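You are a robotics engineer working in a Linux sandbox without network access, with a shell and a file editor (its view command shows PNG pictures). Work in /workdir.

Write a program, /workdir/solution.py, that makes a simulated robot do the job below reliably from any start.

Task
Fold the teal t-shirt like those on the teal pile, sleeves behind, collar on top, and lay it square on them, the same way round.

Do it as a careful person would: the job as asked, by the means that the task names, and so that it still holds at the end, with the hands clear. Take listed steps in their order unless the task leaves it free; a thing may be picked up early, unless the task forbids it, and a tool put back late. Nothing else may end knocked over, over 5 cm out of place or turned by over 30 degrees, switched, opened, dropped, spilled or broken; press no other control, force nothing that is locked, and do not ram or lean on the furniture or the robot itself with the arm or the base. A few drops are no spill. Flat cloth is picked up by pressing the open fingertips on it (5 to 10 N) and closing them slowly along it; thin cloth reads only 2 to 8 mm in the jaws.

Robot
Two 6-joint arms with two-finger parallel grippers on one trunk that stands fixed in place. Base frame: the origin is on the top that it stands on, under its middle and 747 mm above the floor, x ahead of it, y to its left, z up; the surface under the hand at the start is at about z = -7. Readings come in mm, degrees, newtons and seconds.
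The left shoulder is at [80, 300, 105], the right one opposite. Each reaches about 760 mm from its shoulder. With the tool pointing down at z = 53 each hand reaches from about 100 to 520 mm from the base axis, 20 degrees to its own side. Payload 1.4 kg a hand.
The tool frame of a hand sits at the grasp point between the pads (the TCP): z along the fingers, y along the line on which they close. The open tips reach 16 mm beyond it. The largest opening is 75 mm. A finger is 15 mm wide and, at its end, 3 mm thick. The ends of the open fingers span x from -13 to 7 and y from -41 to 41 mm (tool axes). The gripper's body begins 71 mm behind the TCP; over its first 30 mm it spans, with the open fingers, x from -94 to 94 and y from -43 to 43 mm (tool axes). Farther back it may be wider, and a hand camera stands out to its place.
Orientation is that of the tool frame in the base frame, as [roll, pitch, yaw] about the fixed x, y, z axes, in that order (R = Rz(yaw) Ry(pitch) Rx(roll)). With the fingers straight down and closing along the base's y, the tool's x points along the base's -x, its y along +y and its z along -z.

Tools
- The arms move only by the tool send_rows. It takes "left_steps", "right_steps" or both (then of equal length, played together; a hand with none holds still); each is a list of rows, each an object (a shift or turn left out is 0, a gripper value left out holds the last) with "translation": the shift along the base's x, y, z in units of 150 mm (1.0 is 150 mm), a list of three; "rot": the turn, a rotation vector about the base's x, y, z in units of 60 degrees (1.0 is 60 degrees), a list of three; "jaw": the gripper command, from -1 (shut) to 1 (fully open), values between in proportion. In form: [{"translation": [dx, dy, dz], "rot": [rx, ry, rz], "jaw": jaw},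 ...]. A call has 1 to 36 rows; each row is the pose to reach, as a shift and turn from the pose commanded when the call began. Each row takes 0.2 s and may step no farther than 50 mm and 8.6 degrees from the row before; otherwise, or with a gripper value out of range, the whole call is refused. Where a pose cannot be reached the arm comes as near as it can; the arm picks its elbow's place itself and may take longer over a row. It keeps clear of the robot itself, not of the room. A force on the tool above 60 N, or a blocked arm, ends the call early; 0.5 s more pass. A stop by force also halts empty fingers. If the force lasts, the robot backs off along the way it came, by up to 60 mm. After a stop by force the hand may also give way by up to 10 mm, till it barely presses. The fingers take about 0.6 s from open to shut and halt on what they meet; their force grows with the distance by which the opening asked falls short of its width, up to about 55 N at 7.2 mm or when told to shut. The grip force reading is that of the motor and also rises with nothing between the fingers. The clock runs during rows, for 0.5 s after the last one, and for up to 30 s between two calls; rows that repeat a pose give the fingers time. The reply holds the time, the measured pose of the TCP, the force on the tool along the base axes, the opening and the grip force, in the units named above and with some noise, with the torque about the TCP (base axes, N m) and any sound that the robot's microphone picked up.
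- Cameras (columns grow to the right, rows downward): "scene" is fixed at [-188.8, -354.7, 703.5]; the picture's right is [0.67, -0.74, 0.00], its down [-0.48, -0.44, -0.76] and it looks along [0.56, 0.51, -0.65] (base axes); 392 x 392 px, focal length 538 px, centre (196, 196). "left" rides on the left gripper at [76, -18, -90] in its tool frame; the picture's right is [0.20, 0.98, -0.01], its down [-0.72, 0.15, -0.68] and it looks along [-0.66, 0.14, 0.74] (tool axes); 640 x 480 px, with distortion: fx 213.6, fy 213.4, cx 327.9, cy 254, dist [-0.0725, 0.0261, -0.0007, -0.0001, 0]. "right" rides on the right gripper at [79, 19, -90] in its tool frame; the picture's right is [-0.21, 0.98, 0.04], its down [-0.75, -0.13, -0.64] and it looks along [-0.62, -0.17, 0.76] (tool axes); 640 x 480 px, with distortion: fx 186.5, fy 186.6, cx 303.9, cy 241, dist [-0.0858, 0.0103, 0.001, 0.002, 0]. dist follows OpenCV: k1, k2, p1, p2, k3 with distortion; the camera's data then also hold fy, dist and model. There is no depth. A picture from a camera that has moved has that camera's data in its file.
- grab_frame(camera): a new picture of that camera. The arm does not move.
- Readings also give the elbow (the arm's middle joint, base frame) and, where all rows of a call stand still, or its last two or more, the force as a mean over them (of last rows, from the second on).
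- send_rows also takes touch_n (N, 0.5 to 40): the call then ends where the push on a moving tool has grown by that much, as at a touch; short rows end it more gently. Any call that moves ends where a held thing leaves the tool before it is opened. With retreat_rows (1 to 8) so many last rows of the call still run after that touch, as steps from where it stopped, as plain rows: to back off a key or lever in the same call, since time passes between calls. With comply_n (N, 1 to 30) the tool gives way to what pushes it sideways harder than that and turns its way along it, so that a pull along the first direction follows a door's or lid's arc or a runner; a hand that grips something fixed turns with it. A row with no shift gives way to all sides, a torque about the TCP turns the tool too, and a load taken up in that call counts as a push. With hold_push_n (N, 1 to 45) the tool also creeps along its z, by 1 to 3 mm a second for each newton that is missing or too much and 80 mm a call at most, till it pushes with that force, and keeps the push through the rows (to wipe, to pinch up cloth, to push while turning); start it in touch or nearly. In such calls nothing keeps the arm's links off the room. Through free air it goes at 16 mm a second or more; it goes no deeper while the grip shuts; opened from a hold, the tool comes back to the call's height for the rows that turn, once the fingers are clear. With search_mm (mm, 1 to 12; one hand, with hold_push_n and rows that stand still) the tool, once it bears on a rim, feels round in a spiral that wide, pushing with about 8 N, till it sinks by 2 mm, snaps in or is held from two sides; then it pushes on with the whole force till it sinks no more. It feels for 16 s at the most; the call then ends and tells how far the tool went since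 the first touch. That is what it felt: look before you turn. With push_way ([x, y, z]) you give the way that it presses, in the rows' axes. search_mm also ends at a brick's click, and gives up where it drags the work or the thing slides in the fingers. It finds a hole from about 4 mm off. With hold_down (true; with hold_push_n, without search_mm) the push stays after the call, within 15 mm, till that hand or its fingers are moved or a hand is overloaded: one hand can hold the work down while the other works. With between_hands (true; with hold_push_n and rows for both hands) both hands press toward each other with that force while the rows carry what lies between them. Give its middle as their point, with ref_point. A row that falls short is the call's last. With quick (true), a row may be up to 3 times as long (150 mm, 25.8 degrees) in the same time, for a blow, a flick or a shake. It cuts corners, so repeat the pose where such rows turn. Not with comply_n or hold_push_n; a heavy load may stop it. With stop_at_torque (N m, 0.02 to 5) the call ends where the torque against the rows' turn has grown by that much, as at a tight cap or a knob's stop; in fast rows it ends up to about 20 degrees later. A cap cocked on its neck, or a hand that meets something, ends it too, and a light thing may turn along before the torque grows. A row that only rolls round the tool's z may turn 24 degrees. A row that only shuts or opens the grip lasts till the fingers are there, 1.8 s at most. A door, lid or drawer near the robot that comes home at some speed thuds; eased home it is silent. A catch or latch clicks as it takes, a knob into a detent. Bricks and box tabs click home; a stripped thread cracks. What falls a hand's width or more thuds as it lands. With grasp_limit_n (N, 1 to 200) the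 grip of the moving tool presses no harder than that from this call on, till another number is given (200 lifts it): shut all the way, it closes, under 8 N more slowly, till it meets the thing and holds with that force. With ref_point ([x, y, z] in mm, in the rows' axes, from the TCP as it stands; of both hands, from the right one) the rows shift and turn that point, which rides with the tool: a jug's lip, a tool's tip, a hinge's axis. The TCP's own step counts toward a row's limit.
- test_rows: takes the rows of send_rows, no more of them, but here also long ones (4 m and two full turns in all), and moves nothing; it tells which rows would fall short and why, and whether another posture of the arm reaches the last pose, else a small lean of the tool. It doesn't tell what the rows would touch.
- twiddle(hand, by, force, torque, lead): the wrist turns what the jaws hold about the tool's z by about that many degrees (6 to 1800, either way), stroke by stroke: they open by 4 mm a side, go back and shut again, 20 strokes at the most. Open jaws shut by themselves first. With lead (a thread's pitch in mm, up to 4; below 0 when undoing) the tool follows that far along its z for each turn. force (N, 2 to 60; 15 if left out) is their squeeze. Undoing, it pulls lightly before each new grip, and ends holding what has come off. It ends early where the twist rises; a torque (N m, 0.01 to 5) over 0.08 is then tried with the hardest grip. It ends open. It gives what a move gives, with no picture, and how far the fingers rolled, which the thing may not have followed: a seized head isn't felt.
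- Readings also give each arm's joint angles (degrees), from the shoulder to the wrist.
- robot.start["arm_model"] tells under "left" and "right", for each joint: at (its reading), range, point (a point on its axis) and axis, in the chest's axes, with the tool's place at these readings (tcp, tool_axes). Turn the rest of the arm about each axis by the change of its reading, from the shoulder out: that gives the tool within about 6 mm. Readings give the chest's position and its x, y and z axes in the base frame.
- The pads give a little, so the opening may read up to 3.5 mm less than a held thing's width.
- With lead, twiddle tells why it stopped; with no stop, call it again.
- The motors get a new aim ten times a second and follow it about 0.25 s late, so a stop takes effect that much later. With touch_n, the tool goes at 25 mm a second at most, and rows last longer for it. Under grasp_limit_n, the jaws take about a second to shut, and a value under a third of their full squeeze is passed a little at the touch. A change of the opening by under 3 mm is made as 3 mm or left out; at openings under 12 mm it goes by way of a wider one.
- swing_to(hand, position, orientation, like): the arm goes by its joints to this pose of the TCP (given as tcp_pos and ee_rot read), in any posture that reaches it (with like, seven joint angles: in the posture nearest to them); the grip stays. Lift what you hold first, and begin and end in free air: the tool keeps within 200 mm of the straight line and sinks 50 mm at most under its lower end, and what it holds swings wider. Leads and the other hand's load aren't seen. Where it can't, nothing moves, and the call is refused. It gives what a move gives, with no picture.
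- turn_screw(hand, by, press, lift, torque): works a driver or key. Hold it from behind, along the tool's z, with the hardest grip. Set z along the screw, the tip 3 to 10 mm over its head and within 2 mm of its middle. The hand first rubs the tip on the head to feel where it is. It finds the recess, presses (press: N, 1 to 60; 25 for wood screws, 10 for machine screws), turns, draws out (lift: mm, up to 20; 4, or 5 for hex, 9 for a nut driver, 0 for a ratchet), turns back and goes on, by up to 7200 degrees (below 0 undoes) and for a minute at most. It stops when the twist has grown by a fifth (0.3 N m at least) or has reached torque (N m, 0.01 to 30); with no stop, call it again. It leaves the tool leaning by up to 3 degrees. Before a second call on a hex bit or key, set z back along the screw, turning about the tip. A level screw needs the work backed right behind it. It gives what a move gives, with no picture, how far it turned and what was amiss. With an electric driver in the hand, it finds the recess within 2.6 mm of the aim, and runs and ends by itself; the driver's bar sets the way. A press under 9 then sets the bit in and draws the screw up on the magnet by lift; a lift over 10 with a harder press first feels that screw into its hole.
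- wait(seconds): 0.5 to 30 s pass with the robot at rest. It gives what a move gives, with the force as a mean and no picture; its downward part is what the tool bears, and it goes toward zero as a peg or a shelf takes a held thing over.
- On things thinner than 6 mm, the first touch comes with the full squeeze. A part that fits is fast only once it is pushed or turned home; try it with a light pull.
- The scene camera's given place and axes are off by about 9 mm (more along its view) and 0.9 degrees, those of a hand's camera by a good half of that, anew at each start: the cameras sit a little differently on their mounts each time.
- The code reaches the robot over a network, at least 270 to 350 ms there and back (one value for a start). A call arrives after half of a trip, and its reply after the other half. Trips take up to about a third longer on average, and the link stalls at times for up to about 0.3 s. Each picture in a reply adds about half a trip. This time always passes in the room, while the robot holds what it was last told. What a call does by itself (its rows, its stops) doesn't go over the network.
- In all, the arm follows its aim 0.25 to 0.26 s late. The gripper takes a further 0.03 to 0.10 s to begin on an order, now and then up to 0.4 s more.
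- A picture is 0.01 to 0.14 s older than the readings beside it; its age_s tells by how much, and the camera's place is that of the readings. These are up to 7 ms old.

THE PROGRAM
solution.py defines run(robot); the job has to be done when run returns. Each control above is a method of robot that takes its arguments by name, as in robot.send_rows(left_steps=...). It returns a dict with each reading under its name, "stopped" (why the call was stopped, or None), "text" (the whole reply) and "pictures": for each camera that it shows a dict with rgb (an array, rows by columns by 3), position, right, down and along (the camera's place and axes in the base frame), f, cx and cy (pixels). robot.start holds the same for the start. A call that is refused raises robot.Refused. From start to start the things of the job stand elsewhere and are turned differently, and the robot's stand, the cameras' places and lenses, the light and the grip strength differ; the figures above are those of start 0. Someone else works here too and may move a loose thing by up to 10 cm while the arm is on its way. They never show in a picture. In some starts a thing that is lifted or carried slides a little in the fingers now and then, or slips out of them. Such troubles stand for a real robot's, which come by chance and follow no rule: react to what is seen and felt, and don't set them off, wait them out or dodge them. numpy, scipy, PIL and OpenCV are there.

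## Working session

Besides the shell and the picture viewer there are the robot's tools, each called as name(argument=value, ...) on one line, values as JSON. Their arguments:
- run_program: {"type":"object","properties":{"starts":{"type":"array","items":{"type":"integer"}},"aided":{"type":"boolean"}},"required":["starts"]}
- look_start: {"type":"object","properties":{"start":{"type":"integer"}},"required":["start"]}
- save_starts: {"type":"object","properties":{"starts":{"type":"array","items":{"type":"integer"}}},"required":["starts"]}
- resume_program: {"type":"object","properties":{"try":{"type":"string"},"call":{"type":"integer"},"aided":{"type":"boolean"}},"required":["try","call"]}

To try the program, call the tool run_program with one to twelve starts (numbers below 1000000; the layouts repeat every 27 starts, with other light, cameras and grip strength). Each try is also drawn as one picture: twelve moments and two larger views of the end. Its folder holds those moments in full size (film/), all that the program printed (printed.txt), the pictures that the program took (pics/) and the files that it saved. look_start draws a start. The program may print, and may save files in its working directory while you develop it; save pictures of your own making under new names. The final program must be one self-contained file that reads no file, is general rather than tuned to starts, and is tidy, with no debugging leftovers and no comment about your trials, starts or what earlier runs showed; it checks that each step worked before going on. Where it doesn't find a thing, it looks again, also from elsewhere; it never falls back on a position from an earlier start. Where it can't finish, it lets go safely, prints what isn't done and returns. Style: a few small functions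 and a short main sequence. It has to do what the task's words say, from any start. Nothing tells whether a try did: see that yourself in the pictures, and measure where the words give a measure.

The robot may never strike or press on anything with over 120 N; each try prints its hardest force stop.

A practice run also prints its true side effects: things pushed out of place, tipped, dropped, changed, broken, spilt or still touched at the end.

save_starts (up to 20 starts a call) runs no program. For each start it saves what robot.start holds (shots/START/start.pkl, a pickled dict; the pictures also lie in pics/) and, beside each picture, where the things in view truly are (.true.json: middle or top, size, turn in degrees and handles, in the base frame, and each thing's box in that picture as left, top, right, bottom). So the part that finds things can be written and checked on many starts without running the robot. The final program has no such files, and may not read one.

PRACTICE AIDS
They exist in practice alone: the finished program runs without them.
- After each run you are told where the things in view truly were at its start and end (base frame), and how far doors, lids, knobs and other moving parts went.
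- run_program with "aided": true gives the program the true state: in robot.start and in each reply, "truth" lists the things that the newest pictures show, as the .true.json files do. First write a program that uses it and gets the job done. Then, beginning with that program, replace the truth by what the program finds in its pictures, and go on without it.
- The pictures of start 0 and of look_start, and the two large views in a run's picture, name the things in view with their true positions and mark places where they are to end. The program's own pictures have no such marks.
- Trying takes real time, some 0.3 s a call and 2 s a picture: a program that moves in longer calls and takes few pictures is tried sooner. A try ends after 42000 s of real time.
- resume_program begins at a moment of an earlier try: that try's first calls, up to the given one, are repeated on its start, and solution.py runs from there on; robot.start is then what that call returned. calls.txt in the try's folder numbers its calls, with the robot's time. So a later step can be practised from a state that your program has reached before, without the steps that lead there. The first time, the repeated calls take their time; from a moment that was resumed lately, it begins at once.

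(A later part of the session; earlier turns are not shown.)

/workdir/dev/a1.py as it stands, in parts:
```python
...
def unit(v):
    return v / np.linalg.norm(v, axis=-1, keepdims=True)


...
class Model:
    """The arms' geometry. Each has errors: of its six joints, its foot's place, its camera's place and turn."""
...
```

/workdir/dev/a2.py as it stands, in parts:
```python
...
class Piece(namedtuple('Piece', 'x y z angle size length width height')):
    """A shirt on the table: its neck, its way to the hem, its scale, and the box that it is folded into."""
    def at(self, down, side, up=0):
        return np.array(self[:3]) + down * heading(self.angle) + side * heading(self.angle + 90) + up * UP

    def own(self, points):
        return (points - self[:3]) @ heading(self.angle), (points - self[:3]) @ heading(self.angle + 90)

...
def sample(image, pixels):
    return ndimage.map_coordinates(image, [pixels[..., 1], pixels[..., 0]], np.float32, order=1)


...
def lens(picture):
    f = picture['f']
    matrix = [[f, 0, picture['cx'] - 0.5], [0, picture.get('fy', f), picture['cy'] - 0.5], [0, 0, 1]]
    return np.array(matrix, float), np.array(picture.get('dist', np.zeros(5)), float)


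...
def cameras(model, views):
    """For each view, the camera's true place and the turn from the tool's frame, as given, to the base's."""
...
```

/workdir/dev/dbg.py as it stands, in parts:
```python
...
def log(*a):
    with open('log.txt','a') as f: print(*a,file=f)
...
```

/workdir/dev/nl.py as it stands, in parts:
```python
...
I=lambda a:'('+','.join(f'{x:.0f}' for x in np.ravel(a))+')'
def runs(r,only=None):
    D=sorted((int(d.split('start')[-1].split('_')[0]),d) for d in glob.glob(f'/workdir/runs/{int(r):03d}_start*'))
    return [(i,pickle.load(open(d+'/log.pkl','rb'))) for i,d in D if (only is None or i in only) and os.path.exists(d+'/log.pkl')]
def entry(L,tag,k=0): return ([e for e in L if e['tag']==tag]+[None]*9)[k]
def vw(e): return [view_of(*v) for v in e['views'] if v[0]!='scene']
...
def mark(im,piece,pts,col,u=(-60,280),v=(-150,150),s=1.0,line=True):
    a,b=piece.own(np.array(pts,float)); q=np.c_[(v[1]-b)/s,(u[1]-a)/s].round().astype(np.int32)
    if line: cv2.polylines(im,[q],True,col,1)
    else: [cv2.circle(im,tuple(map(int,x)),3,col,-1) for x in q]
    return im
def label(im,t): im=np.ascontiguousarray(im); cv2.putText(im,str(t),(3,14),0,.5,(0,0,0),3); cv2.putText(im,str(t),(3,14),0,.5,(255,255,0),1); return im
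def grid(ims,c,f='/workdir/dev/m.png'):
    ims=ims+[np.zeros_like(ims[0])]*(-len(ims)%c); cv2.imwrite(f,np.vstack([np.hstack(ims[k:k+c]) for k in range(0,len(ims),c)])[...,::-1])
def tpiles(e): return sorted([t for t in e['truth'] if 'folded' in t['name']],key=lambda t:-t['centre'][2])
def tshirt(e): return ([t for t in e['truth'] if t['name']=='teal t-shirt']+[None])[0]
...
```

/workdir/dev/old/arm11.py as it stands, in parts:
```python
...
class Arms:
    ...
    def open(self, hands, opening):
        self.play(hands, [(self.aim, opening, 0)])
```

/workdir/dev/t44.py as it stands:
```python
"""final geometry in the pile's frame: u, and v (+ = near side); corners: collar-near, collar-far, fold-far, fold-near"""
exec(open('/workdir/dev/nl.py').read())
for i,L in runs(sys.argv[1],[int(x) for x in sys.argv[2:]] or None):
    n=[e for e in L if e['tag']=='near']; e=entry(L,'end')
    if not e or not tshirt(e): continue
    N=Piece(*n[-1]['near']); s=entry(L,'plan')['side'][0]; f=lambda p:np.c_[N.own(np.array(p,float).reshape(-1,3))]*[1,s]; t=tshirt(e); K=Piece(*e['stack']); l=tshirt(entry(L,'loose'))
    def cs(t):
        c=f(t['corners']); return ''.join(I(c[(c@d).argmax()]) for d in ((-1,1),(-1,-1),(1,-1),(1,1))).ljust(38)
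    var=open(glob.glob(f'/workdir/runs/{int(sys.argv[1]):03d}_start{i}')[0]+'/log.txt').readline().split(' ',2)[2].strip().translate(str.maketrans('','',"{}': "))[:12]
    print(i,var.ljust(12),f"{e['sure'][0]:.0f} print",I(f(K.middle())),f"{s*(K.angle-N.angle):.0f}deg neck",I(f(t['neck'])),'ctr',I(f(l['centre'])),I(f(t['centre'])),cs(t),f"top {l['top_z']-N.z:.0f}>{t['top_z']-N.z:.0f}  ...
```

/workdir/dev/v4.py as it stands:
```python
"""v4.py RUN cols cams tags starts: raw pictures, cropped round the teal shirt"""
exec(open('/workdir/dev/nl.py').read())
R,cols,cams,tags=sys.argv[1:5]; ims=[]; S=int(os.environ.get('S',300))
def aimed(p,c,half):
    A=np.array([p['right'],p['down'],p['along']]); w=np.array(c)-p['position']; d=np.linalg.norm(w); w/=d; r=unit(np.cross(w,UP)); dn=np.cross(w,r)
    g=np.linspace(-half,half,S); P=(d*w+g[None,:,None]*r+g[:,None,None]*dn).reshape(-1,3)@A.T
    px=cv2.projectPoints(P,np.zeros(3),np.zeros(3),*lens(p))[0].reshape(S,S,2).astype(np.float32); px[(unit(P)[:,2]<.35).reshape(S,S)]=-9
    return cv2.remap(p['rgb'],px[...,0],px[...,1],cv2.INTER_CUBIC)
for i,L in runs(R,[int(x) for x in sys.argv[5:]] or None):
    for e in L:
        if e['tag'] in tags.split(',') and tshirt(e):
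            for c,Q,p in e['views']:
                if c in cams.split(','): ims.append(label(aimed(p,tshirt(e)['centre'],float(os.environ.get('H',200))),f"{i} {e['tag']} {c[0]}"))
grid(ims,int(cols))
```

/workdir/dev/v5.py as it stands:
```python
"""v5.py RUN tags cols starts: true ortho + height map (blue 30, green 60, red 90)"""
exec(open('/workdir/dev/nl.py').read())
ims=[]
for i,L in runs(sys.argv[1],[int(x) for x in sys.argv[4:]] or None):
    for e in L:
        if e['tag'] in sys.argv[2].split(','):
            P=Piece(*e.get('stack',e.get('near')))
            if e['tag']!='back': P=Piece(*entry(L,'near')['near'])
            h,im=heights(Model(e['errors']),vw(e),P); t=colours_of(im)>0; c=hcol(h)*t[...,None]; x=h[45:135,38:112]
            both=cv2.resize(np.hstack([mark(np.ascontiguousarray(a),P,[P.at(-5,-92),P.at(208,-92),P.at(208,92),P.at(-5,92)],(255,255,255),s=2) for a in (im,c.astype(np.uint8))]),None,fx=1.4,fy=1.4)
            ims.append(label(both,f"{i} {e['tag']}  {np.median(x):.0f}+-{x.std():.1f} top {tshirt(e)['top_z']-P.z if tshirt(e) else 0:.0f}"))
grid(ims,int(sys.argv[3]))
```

View /workdir/dev/m.png

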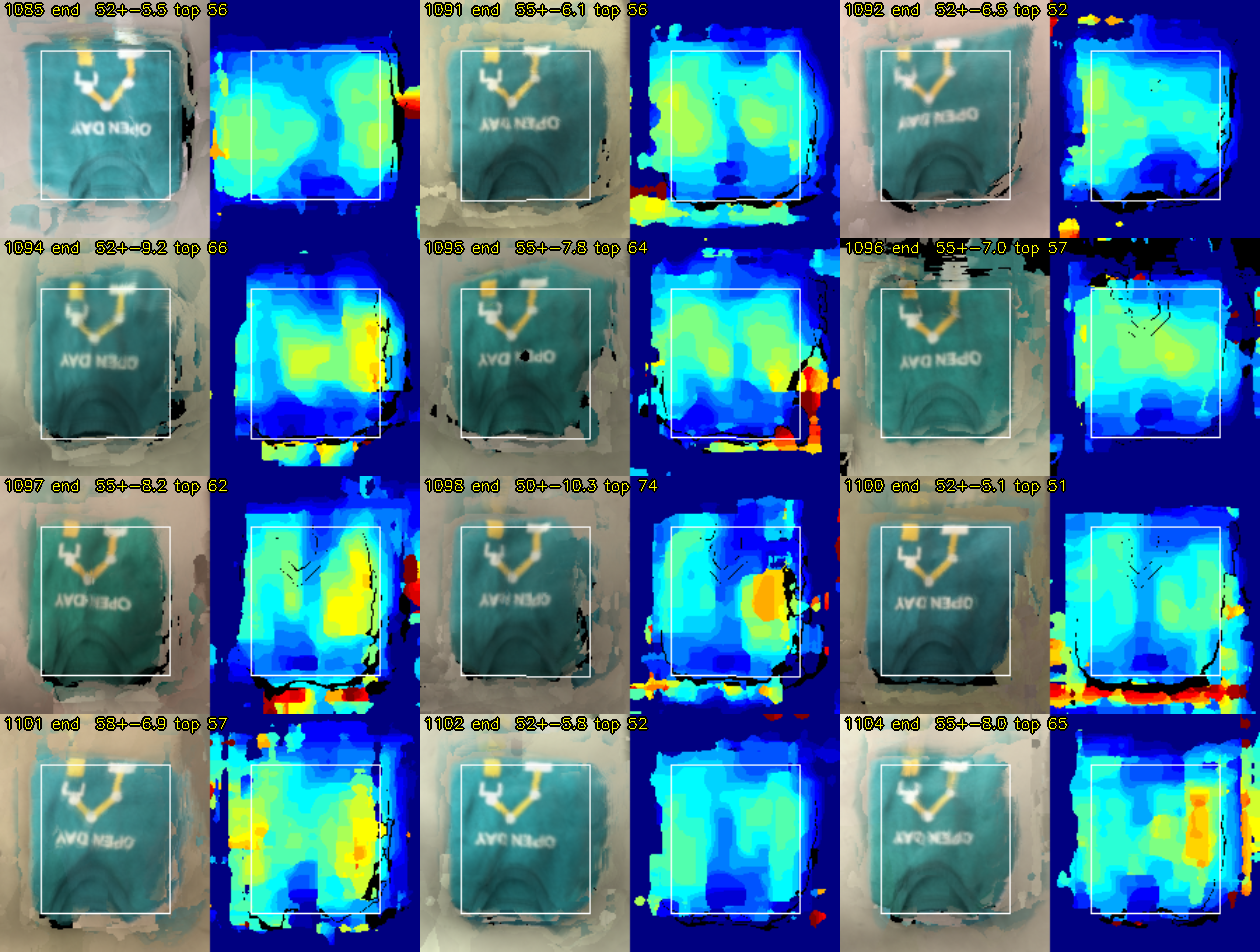

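```bash
cd /workdir/dev; export OMP_NUM_THREADS=1; cat > t60.py <<'E'
"""t60.py RUN [tag]: silhouettes of pile (before) and stack in the pile's frame -> extents, picture"""
exec(open('/workdir/dev/nl.py').read())
def hull(e,N,zs):
    M=Model(e['errors']); W=vw(e); U,Vv=np.meshgrid(np.arange(280,-60,-2.),np.arange(160,-160,-2.),indexing='ij'); out=np.zeros(U.shape,bool)
    for z in zs:
        P=N.at(U[...,None],Vv[...,None],z); no=np.zeros(U.shape); yes=np.zeros(U.shape)
        for v,place,turn in zip(W,*cameras(M,W)):
            a=unit(P-place).reshape(-1,3)@turn@v.axes; px=cv2.projectPoints(a,np.zeros(3),np.zeros(3),*lens(v.picture))[0][:,0]
            c=(sample(v.colours,px)*(a[:,2]>.45)).reshape(U.shape); no+=(c>.005)&(c<.5); yes+=c>=.5
        out|=(no<1)&(yes>=2)
    out=ndimage.binary_opening(ndimage.binary_fill_holes(ndimage.binary_closing(out,iterations=8)),iterations=2); lab,_=ndimage.label(out); out=lab==lab[100,80]
    return out,U,Vv
def ext(h,U,Vv,s):
    v=s*Vv[h]; u=U[h]; r=cv2.minAreaRect(np.c_[u,v].astype(np.float32)); a=(r[2]+45)%90-45
    return np.array([u.min(),u.max(),v.min(),v.max()]),h.sum()*4/np.ptp(u)/np.ptp(v),a
if __name__=='__main__':
  ims=[]
  for i,L in runs(sys.argv[1],[int(x) for x in sys.argv[3:]] or None):
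    n=[e for e in L if e['tag']=='near'][-1:]; e=entry(L,(sys.argv+['end'])[2])
    if not e: continue
    N=Piece(*n[0]['near']); s=entry(L,'plan')['side'][0]; h,U,Vv=hull(e,N,(30,38,46)); E,fill,a=ext(h,U,Vv,s); im=np.zeros(h.shape+(3,),np.uint8); im[...,1]=h*160; txt=''
    if n[0]['views']:
        p,_,_=hull(n[0],N,(10,18,26)); Ep,fp,ap=ext(p,U,Vv,s); im[...,2]=p*255; txt=f'pile {I(Ep)} {fp:.2f} diff {I(E-Ep)} size {I(np.diff(E)[::2]-np.diff(Ep)[::2])}'
    im=cv2.resize(im,None,fx=1.25,fy=1.25); box=dict(u=(-60,280),v=(-160,160),s=1.6); t=tshirt(e)
    if t: mark(im,N,t['corners'],(255,0,0),**box,line=False); mark(im,N,t['own_corners']+[t['neck']],(255,255,0),**box,line=False)
    for t in tpiles(e)[:1]: mark(im,N,t['corners'],(255,255,255),**box,line=False)
    print(i,f'stack {I(E)} {I(np.diff(E)[::2])} fill {fill:.2f} {a:.0f}deg',txt); ims.append(label(im,i))
  grid(ims,4)
E
python3 t60.py 22; python3 t60.py 23; python3 t60.py 24; cp m.png m2.png; S=310 H=150 python3 v4.py 24 4 scene,left laid,loose 1092 1095 1098 1101
```

```text
1085 stack (-20,220,-120,90) (240,210) fill 0.84 0deg pile (-6,240,-106,86) 0.84 diff (-14,-20,-14,4) size (-6,18)
1091 stack (-16,218,-96,94) (234,190) fill 0.88 -1deg pile (-18,224,-94,98) 0.82 diff (2,-6,-2,-4) size (-8,-2)
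1092 stack (-6,218,-98,98) (224,196) fill 0.81 0deg pile (-42,216,-84,98) 0.74 diff (36,2,-14,0) size (-34,14)
1094 stack (-12,216,-108,94) (228,202) fill 0.85 0deg pile (-12,220,-102,94) 0.87 diff (0,-4,-6,0) size (-4,6)
1095 stack (-12,222,-104,100) (234,204) fill 0.90 1deg pile (-42,224,-102,102) 0.79 diff (30,-2,-2,-2) size (-32,0)
1096 stack (-12,252,-100,94) (264,194) fill 0.84 0deg 
1097 stack (-18,222,-110,100) (240,210) fill 0.83 -2deg pile (-12,220,-102,96) 0.84 diff (-6,2,-8,4) size (8,12)
1098 stack (-10,222,-102,98) (232,200) fill 0.90 0deg pile (-42,222,-94,96) 0.86 diff (32,0,-8,2) size (-32,10)
1100 stack (-24,230,-114,102) (254,216) fill 0.80 -1deg pile (-42,224,-96,144) 0.65 diff (18,6,-18,-42) size (-12,-24)
1101 stack (-24,212,-102,94) (236,196) fill 0.82 2deg pile (-10,220,-102,98) 0.80 diff (-14,-8,0,-4) size (6,-4)
1102 stack (-4,232,-114,112) (236,226) fill 0.85 3deg pile (-6,226,-88,102) 0.87 diff (2,6,-26,10) size (4,36)
1104 stack (-14,218,-98,96) (232,194) fill 0.77 -3deg pile (-42,224,-88,108) 0.77 diff (28,-6,-10,-12) size (-34,-2)
1085 stack (-12,230,-140,90) (242,230) fill 0.86 2deg pile (-6,226,-108,86) 0.88 diff (-6,4,-32,4) size (10,36)
1091 stack (-4,230,-108,90) (234,198) fill 0.89 2deg pile (-42,222,-92,96) 0.79 diff (38,8,-16,-6) size (-30,10)
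1092 stack (-6,234,-118,98) (240,216) fill 0.83 3deg pile (-42,218,-88,98) 0.79 diff (36,16,-30,0) size (-20,30)
1094 stack (-12,220,-104,94) (232,198) fill 0.87 -3deg pile (-42,222,-96,96) 0.82 diff (30,-2,-8,-2) size (-32,6)
1095 stack (-12,228,-126,94) (240,220) fill 0.86 0deg pile (-42,224,-102,138) 0.71 diff (30,4,-24,-44) size (-26,-20)
1096 stack (-6,238,-130,90) (244,220) fill 0.89 0deg 
1097 stack (-16,224,-126,94) (240,220) fill 0.86 0deg pile (-16,222,-98,94) 0.84 diff (0,2,-28,0) size (2,28)
1098 stack (-14,226,-120,88) (240,208) fill 0.88 0deg pile (-42,224,-94,94) 0.85 diff (28,2,-26,-6) size (-26,20)
1100 stack (-18,232,-124,98) (250,222) fill 0.85 0deg pile (-42,224,-96,144) 0.67 diff (24,8,-28,-46) size (-16,-18)
1101 stack (-18,228,-114,98) (246,212) fill 0.85 2deg pile (-42,220,-88,98) 0.77 diff (24,8,-26,0) size (-16,26)
1102 stack (-16,222,-120,100) (238,220) fill 0.85 -3deg pile (-42,226,-88,110) 0.82 diff (26,-4,-32,-10) size (-30,22)
1104 stack (-14,224,-122,92) (238,214) fill 0.86 -2deg pile (-42,222,-88,96) 0.78 diff (28,2,-34,-4) size (-26,30)
1085 stack (-14,224,-126,108) (238,234) fill 0.89 0deg pile (-4,228,-108,86) 0.89 diff (-10,-4,-18,22) size (6,40)
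1091 stack (-10,222,-122,110) (232,232) fill 0.87 1deg pile (-42,222,-104,88) 0.77 diff (32,0,-18,22) size (-32,40)
1092 stack (-14,234,-118,112) (248,230) fill 0.76 5deg pile (-42,216,-88,100) 0.74 diff (28,18,-30,12) size (-10,42)
1094 stack (-8,236,-118,104) (244,222) fill 0.87 0deg pile (-42,222,-98,94) 0.79 diff (34,14,-20,10) size (-20,30)
1095 stack (-8,244,-126,106) (252,232) fill 0.84 3deg pile (-42,226,-102,122) 0.75 diff (34,18,-24,-16) size (-16,8)
1096 stack (-12,240,-110,108) (252,218) fill 0.86 0deg 
1097 stack (-22,220,-102,110) (242,212) fill 0.85 -1deg pile (-16,222,-96,96) 0.85 diff (-6,-2,-6,14) size (4,20)
1098 stack (-16,222,-102,108) (238,210) fill 0.86 1deg pile (-42,222,-92,96) 0.85 diff (26,0,-10,12) size (-26,22)
1100 stack (-20,220,-120,114) (240,234) fill 0.88 -2deg pile (-42,224,-96,144) 0.67 diff (22,-4,-24,-30) size (-26,-6)
1101 stack (-20,222,-108,106) (242,214) fill 0.87 -1deg pile (-42,220,-92,144) 0.65 diff (22,2,-16,-38) size (-20,-22)
1102 stack (-20,222,-118,108) (242,226) fill 0.86 -1deg pile (-42,224,-90,102) 0.86 diff (22,-2,-28,6) size (-24,34)
1104 stack (-14,224,-104,108) (238,212) fill 0.88 0deg pile (-16,222,-90,98) 0.84 diff (2,2,-14,10) size (0,24)
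```

View /workdir/dev/m2.png

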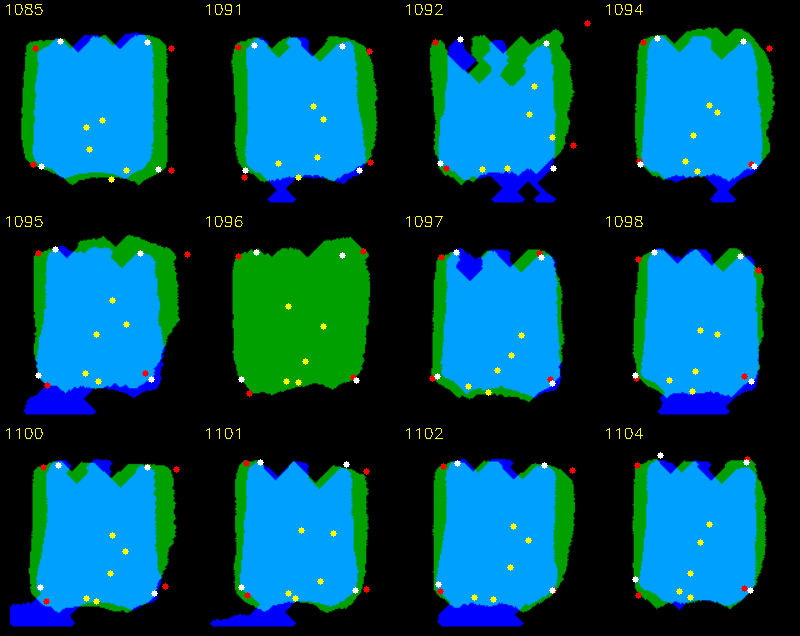

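View /workdir/dev/m.png

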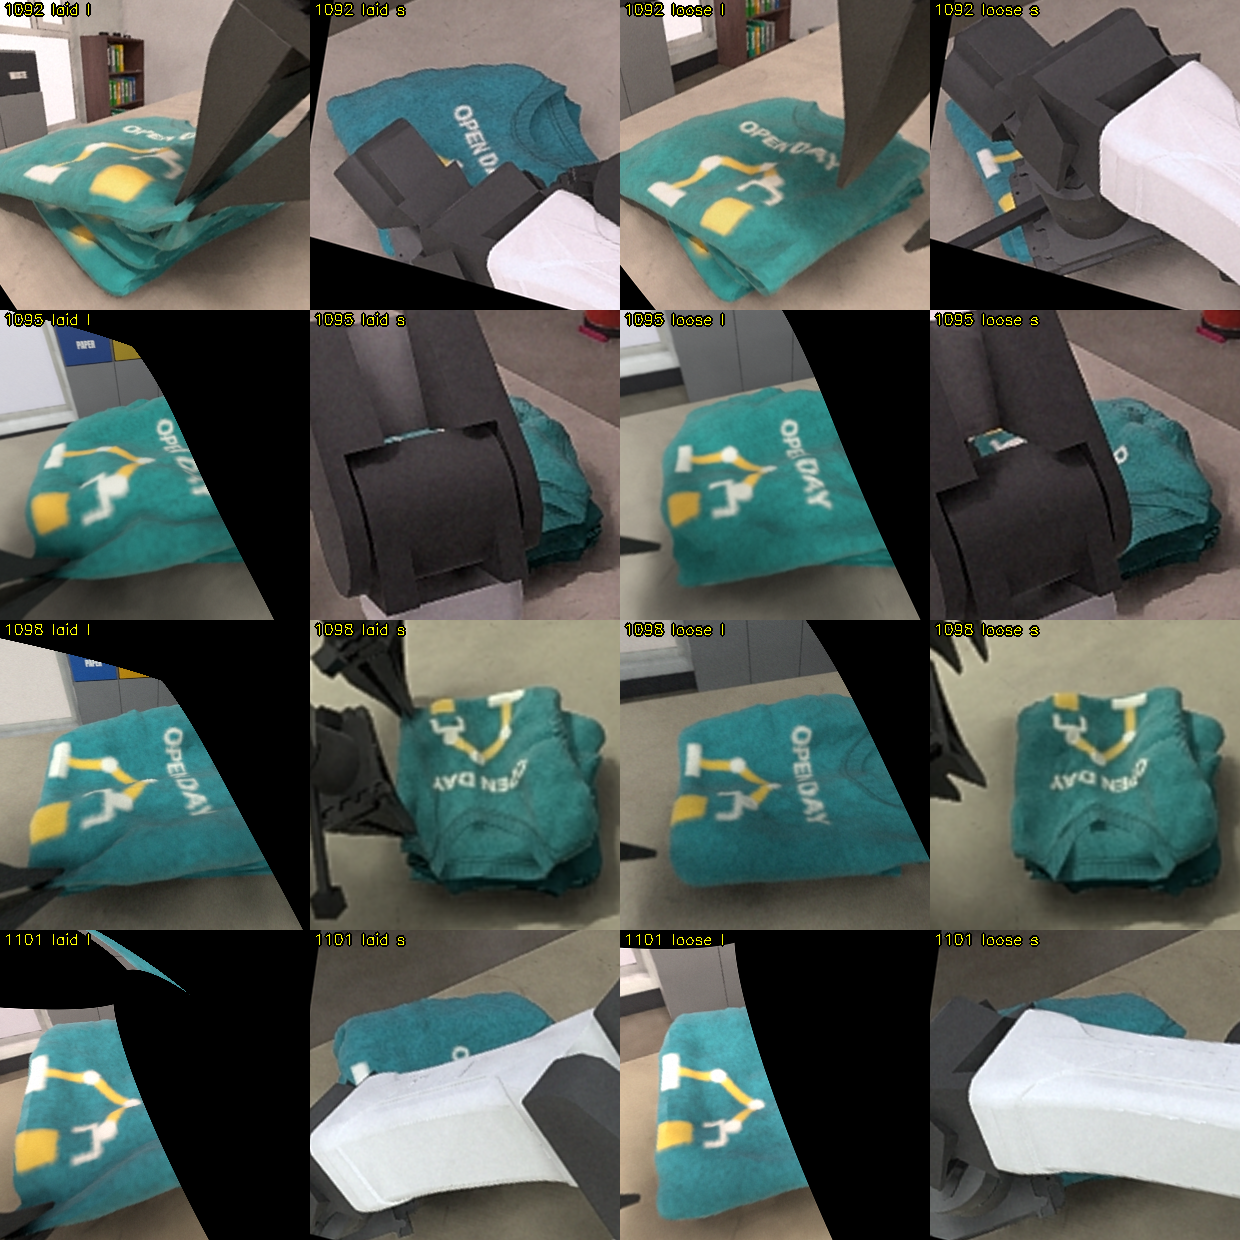

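```bash
cd /workdir/dev; export OMP_NUM_THREADS=1; python3 t44.py 22; python3 v5.py 22 end 3; python3 t48.py 24 | head -30; cat t48.py | head -20
```

```text
1085 None         96 print (103,-10) 0deg neck (-8,-7) ctr (101,-3) (100,-2) (-27,75)(-7,-87)(197,-79)(191,86)      top 89>64 z 42 open 0.28 pile (98,2) hems (1,14)(15,2)(74,10)(69,-48)
1091 None         95 print (108,0) -0deg neck (-5,2) ctr (103,2) (103,-1) (-17,75)(-11,-73)(202,-67)(203,80)     top 90>71 z 43 open 0.26 pile (96,5) hems (15,28)(12,29)(96,-53)(87,-6)
1092 None         95 print (115,1) 3deg neck (5,-10) ctr (116,-8) (116,-9) (-1,69)(21,-107)(208,-94)(215,83)      top 69>54 z 35 open 0.28 pile (101,-3) hems (17,-7)(24,-4)(104,-56)(103,20)
1094 None         93 print (106,4) 0deg neck (2,1) ctr (113,2) (111,1) (14,89)(-9,-53)(209,-51)(208,81)       top 91>72 z 42 open 0.25 pile (102,3) hems (26,4)(43,55)(101,-30)(89,-5)
1095 None         97 print (114,-4) 2deg neck (6,-1) ctr (114,3) (115,1) (-9,61)(4,-80)(211,-84)(207,88)        top 79>60 z 42 open 0.27 pile (103,12) hems (30,22)(45,42)(97,-50)(95,7)
1096 None         93 print (122,-1) 9deg neck (11,-8) ctr (120,4) (120,4) (6,73)(-2,-69)(221,-76)(206,91)        top 76>59 z 39 open 0.26 pile (100,3) hems (26,25)(30,26)(105,-50)(115,12)
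1097 None         97 print (104,10) -1deg neck (-2,17) ctr (111,-1) (111,-2) (13,97)(4,-87)(206,-83)(211,84)        top 72>59 z 39 open 0.29 pile (101,5) hems (23,-11)(15,18)(93,-52)(106,-9)
1098 None         96 print (116,7) 5deg neck (2,12) ctr (116,7) (117,6) (20,101)(20,-86)(218,-66)(213,90)      top 77>63 z 42 open 0.27 pile (102,7) hems (32,16)(43,62)(88,-41)(106,27)
1100 None         96 print (117,4) 9deg neck (4,-11) ctr (116,-14) (116,-14) (-18,71)(8,-90)(218,-107)(199,87)      top 68>53 z 36 open 0.3 pile (102,-1) hems (48,6)(-3,22)(98,-61)(106,0)
1101 None         91 print (105,6) -1deg neck (4,-10) ctr (109,-4) (108,-5) (-15,68)(3,-94)(205,-56)(202,78)       top 93>73 z 40 open 0.26 pile (107,-3) hems (18,10)(-10,30)(101,-57)(96,0)
1102 None         96 print (125,-0) 7deg neck (18,-13) ctr (131,2) (132,-2) (9,67)(13,-82)(227,-98)(214,106)       top 76>63 z 38 open 0.3 pile (106,1) hems (54,3)(25,33)(166,26)(129,-14)
1104 None         89 print (109,-1) 1deg neck (2,-2) ctr (111,6) (113,4) (1,78)(20,-91)(209,-62)(212,83)        top 78>63 z 38 open 0.26 pile (102,11) hems (20,21)(43,67)(107,-29)(77,8)
1085 | half (104,198,3) (107,-178,3) top 27 | hang (80,149,208) (83,92,34) top 354 | loose (78,-20,47) (89,3,32) top 68 | end  top 56
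1091 | half (112,172,-0) (104,-172,-0) top 22 | hang (71,90,208) (65,27,50) top 361 | loose (90,-36,49) (111,-20,32) top 65 | end  top 56
1092 | half (113,185,-3) (117,-181,-3) top 23 | hang (80,89,211) (103,35,43) top 360 | loose (99,-47,36) (144,-54,36) top 64 | end  top 52
1094 | half (117,192,-1) (100,-175,-1) top 20 | hang (91,155,205) (82,58,46) top 358 | loose (111,-8,59) (100,-27,33) top 84 | end  top 66
1095 | half (126,183,2) (118,-166,2) top 27 | hang (86,109,199) (102,14,42) top 356 | loose (100,-37,52) (140,-17,32) top 77 | end  top 64
1096 | half (112,195,-0) (43,-178,2) top 42 | hang (85,133,211) (117,16,40) top 347 | loose (98,-32,48) (130,20,39) top 65 | end  top 57
1097 | half (104,176,-1) (61,-175,1) top 20 | hang (72,119,205) (52,79,50) top 364 | loose (83,-32,56) (53,-18,28) top 77 | end  top 62
1098 | half (104,177,1) (66,-193,4) top 38 | hang (78,106,207) (77,28,49) top 358 | loose (85,-25,58) (91,1,30) top 87 | end  top 74
1100 | half (126,189,-1) (115,-183,-1) top 23 | hang (71,114,207) (78,66,45) top 359 | loose (77,-39,42) (102,-19,31) top 61 | end  top 51
1101 | half (129,192,-2) (122,-239,-2) top 24 | hang (95,111,206) (71,28,43) top 353 | loose (107,-50,46) (111,-2,29) top 81 | end  top 57
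1102 | half (124,183,-2) (114,-194,-2) top 23 | hang (95,98,199) (100,43,44) top 358 | loose (95,-44,41) (117,-20,28) top 61 | end  top 52
1104 | half (99,187,3) (104,-178,-3) top 22 | hang (105,99,207) (71,24,41) top 351 | loose (121,-12,47) (90,2,29) top 82 | end  top 65
"""sleeve tips (near, far) in the pile's frame at each stage"""
exec(open('/workdir/dev/nl.py').read())
for R in sys.argv[1:]:
  for i,L in runs(R):
    p=entry(L,'plan'); n=entry(L,'near')
    if not n: continue
    side=int(p['side'][0]); N=Piece(*n['near']); H=Piece(*entry(L,'half')['half']); s=f'{i}'
    for tag,P in (('half',H),('hang',N),('loose',N),('end',N)):
        e=entry(L,tag); t=e and tshirt(e)
        if t:
            c=np.array(t['own_corners'][2:]); u,v=P.own(c); s+=f' | {tag} '+(' '.join(I(x) for x in np.c_[u,v*side,c[:,2]-P.z][::side]) if tag!='end' else '')+f" top {t['top_z']-P.z:.0f}"
    print(s)
```

View /workdir/dev/m.png

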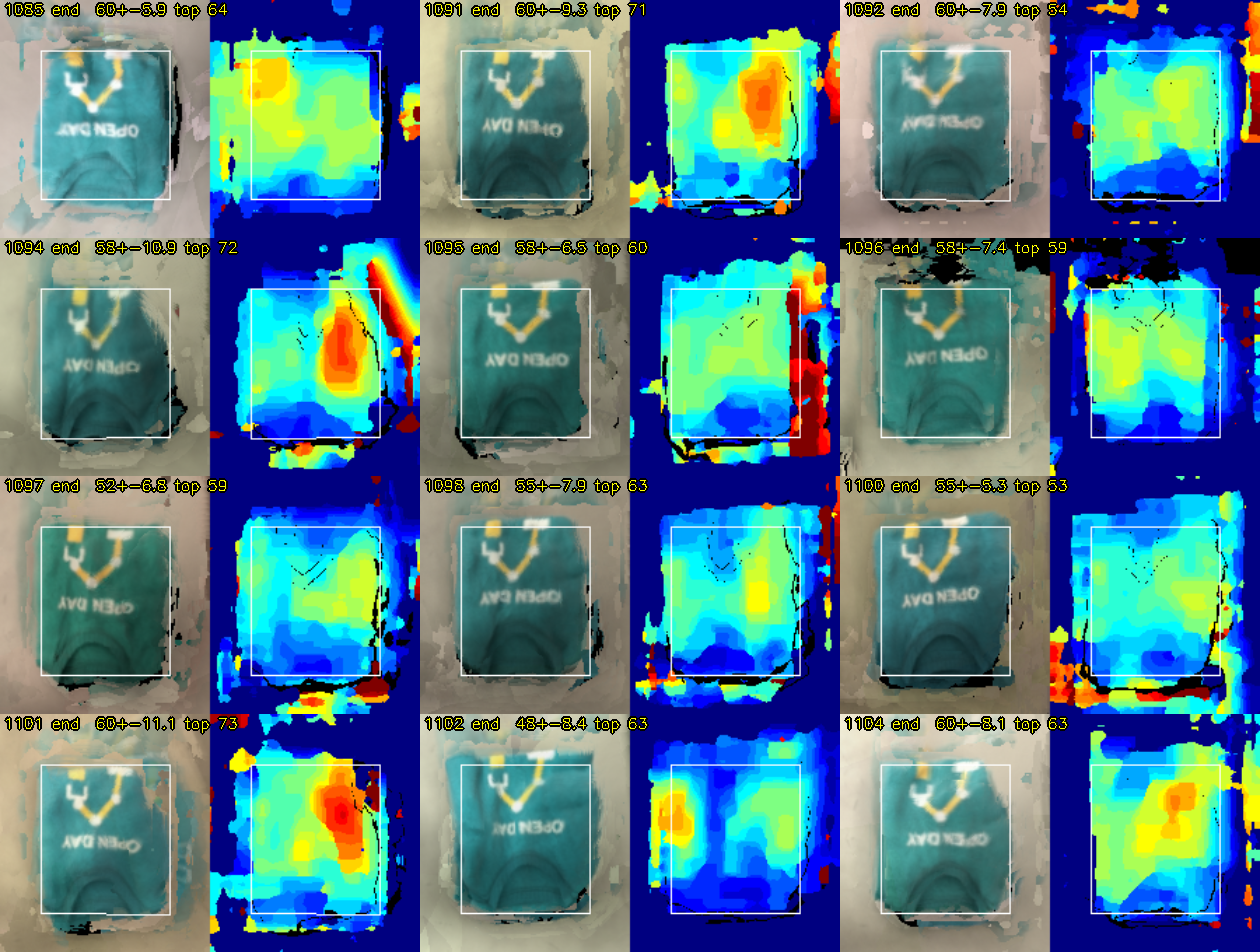

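```bash
cd /workdir/dev; export OMP_NUM_THREADS=1; cat > t61.py <<'E'
"""corners at laid / loose / end in the pile's frame"""
exec(open('/workdir/dev/nl.py').read())
for R in sys.argv[1:]:
  for i,L in runs(R):
    n=[e for e in L if e['tag']=='near']
    if not entry(L,'end'): continue
    N=Piece(*n[-1]['near']); s=entry(L,'plan')['side'][0]
    def cs(t):
        p=np.array(t['corners']); c=np.c_[np.c_[N.own(p)]*[1,s],p[:,2]-N.z]; return ''.join(I(c[(c[:,:2]@d).argmax()]) for d in ((-1,-1),(1,-1))).ljust(27)+f"{t['top_z']-N.z:.0f}"
    h=tshirt(entry(L,'hang')); p=np.array(h['own_corners']); c=np.c_[np.c_[N.own(p)]*[1,s],p[:,2]-N.z]
    print(R,i,' | '.join(cs(tshirt(entry(L,k))) for k in ('loose','end') if tshirt(entry(L,k))),'hang farhem',I(c[:2][c[:2,2].argmin()]))
E
python3 t61.py 22 23 24; grep -E "^(hang|over|low|laid)" ../runs/024_start1092/log.txt ../runs/024_start1101/log.txt ../runs/022_start1094/log.txt ../runs/022_start1100/log.txt | cut -d/ -f3- | sed 's/log.txt://'
```

```text
22 1085 (-6,-85,43)(196,-78,68)    89 | (-7,-87,29)(197,-79,47)    64 hang farhem (15,62,97)
22 1091 (-10,-73,35)(201,-60,81)   90 | (-11,-73,25)(202,-67,60)   71 hang farhem (9,88,103)
22 1092 (18,-104,52)(200,-99,51)   69 | (21,-107,32)(208,-94,40)   54 hang farhem (23,61,113)
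22 1094 (14,-70,55)(215,-50,66)    91 | (-9,-53,36)(209,-51,43)    72 hang farhem (34,70,99)
22 1095 (4,-78,47)(211,-80,63)     79 | (4,-80,35)(211,-84,39)     60 hang farhem (2,78,106)
22 1096 (-1,-71,42)(222,-72,60)    76 | (-2,-69,33)(221,-76,43)    59 hang farhem (19,97,98)
22 1097 (4,-87,49)(204,-86,50)     72 | (4,-87,36)(206,-83,36)     59 hang farhem (17,86,131)
22 1098 (18,-86,53)(218,-66,59)    77 | (20,-86,40)(218,-66,44)    63 hang farhem (20,79,108)
22 1100 (8,-91,38)(222,-103,41)    68 | (8,-90,29)(218,-107,34)    53 hang farhem (38,85,99)
22 1101 (2,-92,46)(209,-49,77)     93 | (3,-94,28)(205,-56,59)     73 hang farhem (50,91,89)
22 1102 (13,-81,46)(227,-91,56)    76 | (13,-82,33)(227,-98,33)    63 hang farhem (34,86,96)
22 1104 (13,-85,49)(216,-50,64)    78 | (20,-91,28)(209,-62,39)    63 hang farhem (-1,90,111)
23 1085 (21,-115,58)(215,-104,38)  74 | (22,-124,37)(213,-109,24)  60 hang farhem (36,73,142)
23 1091 (18,-92,48)(220,-69,66)    81 | (18,-100,33)(217,-82,38)   61 hang farhem (38,96,97)
23 1092 (39,-111,41)(237,-111,19)  63 | (45,-116,21)(236,-115,15)  52 hang farhem (37,82,105)
23 1094 (4,-63,42)(208,-69,62)     84 | (13,-77,46)(206,-79,47)    68 hang farhem (12,93,109)
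23 1095 (19,-74,60)(211,-107,26)   79 | (19,-82,43)(216,-109,30)   68 hang farhem (41,76,139)
23 1096 (20,-102,40)(222,-109,45)  63 | (18,-106,24)(219,-120,29)  55 hang farhem (28,61,126)
23 1097 (18,-99,23)(212,-105,41)   62 | (13,-97,10)(208,-111,27)   54 hang farhem (8,90,124)
23 1098 (19,-97,49)(224,-99,37)    70 | (20,-102,32)(220,-104,16)  60 hang farhem (18,83,147)
23 1100 (32,-126,38)(217,-114,31)  60 | (35,-134,21)(222,-112,17)  52 hang farhem (39,78,144)
23 1101 (27,-118,37)(223,-115,40)  62 | (28,-119,24)(220,-123,22)  50 hang farhem (19,94,110)
23 1102 (26,-109,36)(214,-104,46)  70 | (19,-106,25)(210,-120,26)  53 hang farhem (26,61,137)
23 1104 (31,-113,29)(219,-96,45)   66 | (25,-108,16)(215,-103,19)  54 hang farhem (13,89,114)
24 1085 (17,-101,56)(204,-103,40)  68 | (18,-107,38)(203,-104,24)  56 hang farhem (21,130,111)
24 1091 (3,-88,41)(202,-105,37)    65 | (21,-112,30)(199,-111,15)  56 hang farhem (6,98,121)
24 1092 (45,-114,29)(242,-136,10)  64 | (48,-118,19)(242,-139,10)  52 hang farhem (33,90,111)
24 1094 (9,-62,58)(207,-106,36)    84 | (18,-81,34)(203,-110,12)   66 hang farhem (69,176,102)
24 1095 (22,-69,63)(216,-130,20)   77 | (22,-72,45)(213,-140,9)    64 hang farhem (68,138,103)
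24 1096 (16,-80,39)(228,-86,36)    65 | (16,-85,29)(217,-102,35)   57 hang farhem (34,98,78)
24 1097 (10,-77,55)(211,-64,57)    77 | (12,-80,41)(215,-62,45)    62 hang farhem (13,112,107)
24 1098 (22,-68,60)(187,-91,39)    87 | (18,-71,44)(188,-93,28)    74 hang farhem (14,108,106)
24 1100 (21,-103,35)(210,-120,24)  61 | (21,-104,24)(208,-121,14)  51 hang farhem (18,129,108)
24 1101 (18,-98,55)(210,-103,35)   81 | (16,-105,36)(206,-106,14)  57 hang farhem (13,110,111)
24 1102 (37,-106,42)(212,-112,25)  61 | (14,-85,34)(206,-115,13)   52 hang farhem (39,108,107)
24 1104 (9,-59,45)(200,-94,32)     82 | (17,-71,41)(224,-74,39)    65 hang farhem (12,113,114)
024_start1092/hang 1708 223.0 | l (304,299,347) err (-0,-0,-9) Fz -5.1 gap 5.1 | r (251,152,348) err (-1,4,5) Fz -0.7 gap 4.6 | slant 55.8 54.0 roll (-114,-43)
024_start1092/over 1892 228.3 | l (428,255,284) err (-1,-3,-10) Fz 1.5 gap 5.1 | r (375,108,284) err (0,0,-3) Fz 3.7 gap 4.6 | slant -56.3 50.4 roll (-85,-39)
024_start1092/over 2076 233.1 | l (504,228,183) err (-2,-1,9) Fz -0.5 gap 5.1 | r (451,80,184) err (-0,0,8) Fz 1.5 gap 4.6 | slant -56.9 40.5 roll (-88,-34)
024_start1092/low 2329 238.2 | l (339,287,90) err (0,-0,4) Fz 0.7 gap 5.1 | r (286,139,90) err (0,-1,-16) Fz 2.8 gap 4.3 | slant 33.4 32.8 roll (-112,-16)
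024_start1092/laid 2442 240.3 | l (297,302,53) err (3,1,2) Fz 2.6 gap 5.1 | r (246,153,53) err (4,-3,-4) Fz 2.3 gap 4.3 | slant 33.1 33.5 roll (-113,-12)
024_start1101/hang 1772 187.5 | l (316,282,342) err (-6,-0,-2) Fz -4.9 gap 6.4 | r (289,128,342) err (-2,6,3) Fz -1.1 gap 4.9 | slant 40.9 54.3 roll (61,-40)
024_start1101/over 1928 192.1 | l (442,259,281) err (4,1,-4) Fz -5.6 gap 6.4 | r (415,105,281) err (0,1,3) Fz -4.8 gap 4.9 | slant 37.2 50.2 roll (76,-46)
024_start1101/over 2022 195.1 | l (525,244,178) err (-1,-0,3) Fz 3.3 gap 6.4 | r (498,90,178) err (-3,-0,2) Fz 2.8 gap 4.9 | slant 36.1 49.1 roll (78,-53)
024_start1101/low 2323 199.1 | l (353,275,84) err (-1,-1,0) Fz 0.8 gap 6.4 | r (325,121,84) err (3,-0,-10) Fz 0.4 gap 4.6 | slant 32.7 33.2 roll (64,-23)
024_start1101/laid 2529 201.2 | l (308,283,47) err (2,1,1) Fz 1.6 gap 6.4 | r (283,129,47) err (3,-1,-3) Fz 1.0 gap 4.9 | slant 33.1 33.9 roll (57,-18)
022_start1094/hang 1608 186.0 | l (372,296,341) err (0,-1,-4) Fz 3.9 gap 3.8 | r (319,149,341) err (-0,2,3) Fz -4.3 gap 6.6 | slant 55.7 55.4 roll (73,-52)
022_start1094/over 1741 190.3 | l (451,268,276) err (-0,1,-1) Fz -6.4 gap 3.5 | r (398,121,276) err (-0,1,6) Fz -1.4 gap 6.6 | slant 44.4 54.6 roll (64,-45)
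022_start1094/over 1893 193.6 | l (551,232,173) err (0,0,2) Fz -3.0 gap 3.5 | r (498,85,173) err (0,-1,-3) Fz 1.7 gap 6.3 | slant 37.5 50.0 roll (70,-46)
022_start1094/low 2099 197.3 | l (409,283,83) err (-2,-2,-2) Fz 0.3 gap 3.5 | r (356,136,83) err (-1,0,-1) Fz 2.2 gap 6.3 | slant 32.2 33.1 roll (54,-16)
022_start1094/laid 2238 199.6 | l (362,300,46) err (3,0,3) Fz 0.4 gap 3.5 | r (316,150,46) err (3,1,3) Fz 3.1 gap 6.3 | slant 33.1 33.1 roll (47,-11)
022_start1100/hang 1399 174.3 | l (343,268,344) err (-4,-3,-7) Fz -3.0 gap 4.5 | r (335,112,344) err (-1,4,2) Fz -5.7 gap 4.8 | slant 57.0 50.5 roll (88,-46)
022_start1100/over 1579 178.8 | l (426,264,280) err (1,2,-4) Fz -3.2 gap 4.5 | r (419,108,280) err (-1,1,5) Fz -6.7 gap 4.8 | slant 56.5 46.2 roll (85,-49)
022_start1100/over 1717 182.0 | l (533,259,176) err (-2,0,2) Fz 0.8 gap 4.5 | r (525,103,176) err (0,-1,0) Fz -4.4 gap 4.8 | slant 55.9 42.0 roll (85,-54)
022_start1100/low 1964 186.4 | l (382,266,87) err (2,-3,3) Fz 0.8 gap 4.3 | r (374,110,86) err (3,-0,-12) Fz 0.1 gap 4.6 | slant 32.4 32.6 roll (74,-36)
022_start1100/laid 2141 188.8 | l (332,269,50) err (2,-0,3) Fz 1.3 gap 4.3 | r (332,112,49) err (3,-2,3) Fz 1.4 gap 4.6 | slant 33.4 33.6 roll (70,-32)
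```

```bash
cd /workdir/dev; export OMP_NUM_THREADS=1; cat > t62.py <<'E'
"""lean at the over stations against the far corners at release"""
exec(open('/workdir/dev/nl.py').read())
for R in sys.argv[1:]:
  rows=[]
  for i,L in runs(R):
    n=[e for e in L if e['tag']=='near']
    if not entry(L,'end'): continue
    N=Piece(*n[-1]['near']); s=int(entry(L,'plan')['side'][0]); t=tshirt(entry(L,'loose')); p=np.array(t['corners']); c=np.c_[np.c_[N.own(p)]*[1,s],p[:,2]-N.z]
    c=[c[(c[:,:2]@d).argmax()] for d in ((1,-1),(-1,-1))]
    T=[l for l in open(f'/workdir/runs/{int(R):03d}_start{i}/log.txt') if l.startswith('over')]
    sl=np.array([np.degrees(np.arcsin(abs(np.array(l.split('slant')[1].split()[:2],float))/57.01))[::s] for l in T])
    ez=np.array([[float(x) for x in re.findall(r'err \(.*?,.*?,(.*?)\)',l)][::s] for l in T])
    rows.append((sl[0,0],f"{R} {i} fold-end lean {I(sl[:,0])} dz {I(ez[:,0])} corner {I(c[0])} | collar lean {I(sl[:,1])} dz {I(ez[:,1])} corner {I(c[1])} top {t['top_z']-N.z:.0f}"))
  for _,r in sorted(rows): print(r)
E
python3 t62.py 22 23 24
```

```text
22 1098 fold-end lean (37,39) dz (-1,2) corner (218,-66,59) | collar lean (57,60) dz (-5,3) corner (18,-86,53) top 77
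22 1104 fold-end lean (38,40) dz (-3,3) corner (216,-50,64) | collar lean (59,60) dz (-6,0) corner (13,-85,49) top 78
22 1095 fold-end lean (40,40) dz (-5,6) corner (211,-80,63) | collar lean (62,60) dz (-10,9) corner (4,-78,47) top 79
22 1085 fold-end lean (40,47) dz (-1,12) corner (196,-78,68) | collar lean (59,63) dz (1,-1) corner (-6,-85,43) top 89
22 1091 fold-end lean (41,39) dz (-1,0) corner (201,-60,81) | collar lean (61,60) dz (-3,-4) corner (-10,-73,35) top 90
22 1092 fold-end lean (41,39) dz (-1,-0) corner (200,-99,51) | collar lean (60,60) dz (5,1) corner (18,-104,52) top 69
22 1096 fold-end lean (46,49) dz (1,-1) corner (222,-72,60) | collar lean (27,50) dz (1,-5) corner (-1,-71,42) top 76
22 1097 fold-end lean (49,41) dz (-2,1) corner (204,-86,50) | collar lean (74,61) dz (-4,2) corner (4,-87,49) top 72
22 1101 fold-end lean (49,40) dz (-2,2) corner (209,-49,77) | collar lean (74,60) dz (9,7) corner (2,-92,46) top 93
22 1094 fold-end lean (51,41) dz (-1,2) corner (215,-50,66) | collar lean (73,61) dz (6,-3) corner (14,-70,55) top 91
22 1100 fold-end lean (82,79) dz (-4,2) corner (222,-103,41) | collar lean (54,47) dz (5,0) corner (8,-91,38) top 68
22 1102 fold-end lean (89,85) dz (-6,8) corner (227,-91,56) | collar lean (49,39) dz (7,-4) corner (13,-81,46) top 76
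23 1102 fold-end lean (35,40) dz (-8,9) corner (214,-104,46) | collar lean (55,59) dz (-8,10) corner (26,-109,36) top 70
23 1098 fold-end lean (38,39) dz (2,1) corner (224,-99,37) | collar lean (58,59) dz (-4,4) corner (19,-97,49) top 70
23 1094 fold-end lean (39,39) dz (4,-2) corner (208,-69,62) | collar lean (59,59) dz (6,-7) corner (4,-63,42) top 84
23 1104 fold-end lean (39,40) dz (1,2) corner (219,-96,45) | collar lean (60,59) dz (-2,4) corner (31,-113,29) top 66
23 1101 fold-end lean (40,39) dz (2,2) corner (223,-115,40) | collar lean (61,59) dz (1,-2) corner (27,-118,37) top 62
23 1096 fold-end lean (45,49) dz (-1,2) corner (222,-109,45) | collar lean (55,50) dz (-1,-2) corner (20,-102,40) top 63
23 1085 fold-end lean (45,49) dz (5,3) corner (215,-104,38) | collar lean (64,67) dz (-0,-4) corner (21,-115,58) top 74
23 1091 fold-end lean (46,39) dz (0,-1) corner (220,-69,66) | collar lean (65,60) dz (4,-6) corner (18,-92,48) top 81
23 1097 fold-end lean (48,40) dz (3,-2) corner (212,-105,41) | collar lean (69,60) dz (8,-5) corner (18,-99,23) top 62
23 1095 fold-end lean (78,71) dz (-5,2) corner (211,-107,26) | collar lean (48,39) dz (4,7) corner (19,-74,60) top 79
23 1092 fold-end lean (81,83) dz (-6,4) corner (237,-111,19) | collar lean (66,46) dz (4,5) corner (39,-111,41) top 63
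23 1100 fold-end lean (84,81) dz (-3,1) corner (217,-114,31) | collar lean (56,50) dz (2,3) corner (32,-126,38) top 60
24 1098 fold-end lean (38,39) dz (-5,1) corner (187,-91,39) | collar lean (59,59) dz (9,-11) corner (22,-68,60) top 87
24 1104 fold-end lean (38,40) dz (-4,3) corner (200,-94,32) | collar lean (61,59) dz (2,-2) corner (9,-59,45) top 82
24 1101 fold-end lean (41,39) dz (-4,3) corner (210,-103,35) | collar lean (62,59) dz (3,2) corner (18,-98,55) top 81
24 1097 fold-end lean (44,40) dz (2,-0) corner (211,-64,57) | collar lean (67,60) dz (5,-4) corner (10,-77,55) top 77
24 1085 fold-end lean (45,45) dz (8,1) corner (204,-103,40) | collar lean (63,63) dz (-1,-2) corner (17,-101,56) top 68
24 1094 fold-end lean (45,40) dz (1,1) corner (207,-106,36) | collar lean (67,60) dz (3,-11) corner (9,-62,58) top 84
24 1096 fold-end lean (46,49) dz (1,-0) corner (228,-86,36) | collar lean (49,51) dz (0,-2) corner (16,-80,39) top 65
24 1091 fold-end lean (76,82) dz (-7,8) corner (202,-105,37) | collar lean (64,49) dz (-10,10) corner (3,-88,41) top 65
24 1102 fold-end lean (80,75) dz (-2,2) corner (212,-112,25) | collar lean (54,43) dz (6,-2) corner (37,-106,42) top 61
24 1092 fold-end lean (81,86) dz (-10,9) corner (242,-136,10) | collar lean (62,45) dz (-3,8) corner (45,-114,29) top 64
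24 1095 fold-end lean (81,73) dz (-1,3) corner (216,-130,20) | collar lean (49,37) dz (7,-5) corner (22,-69,63) top 77
24 1100 fold-end lean (82,80) dz (-7,5) corner (210,-120,24) | collar lean (56,50) dz (-5,14) corner (21,-103,35) top 61
```

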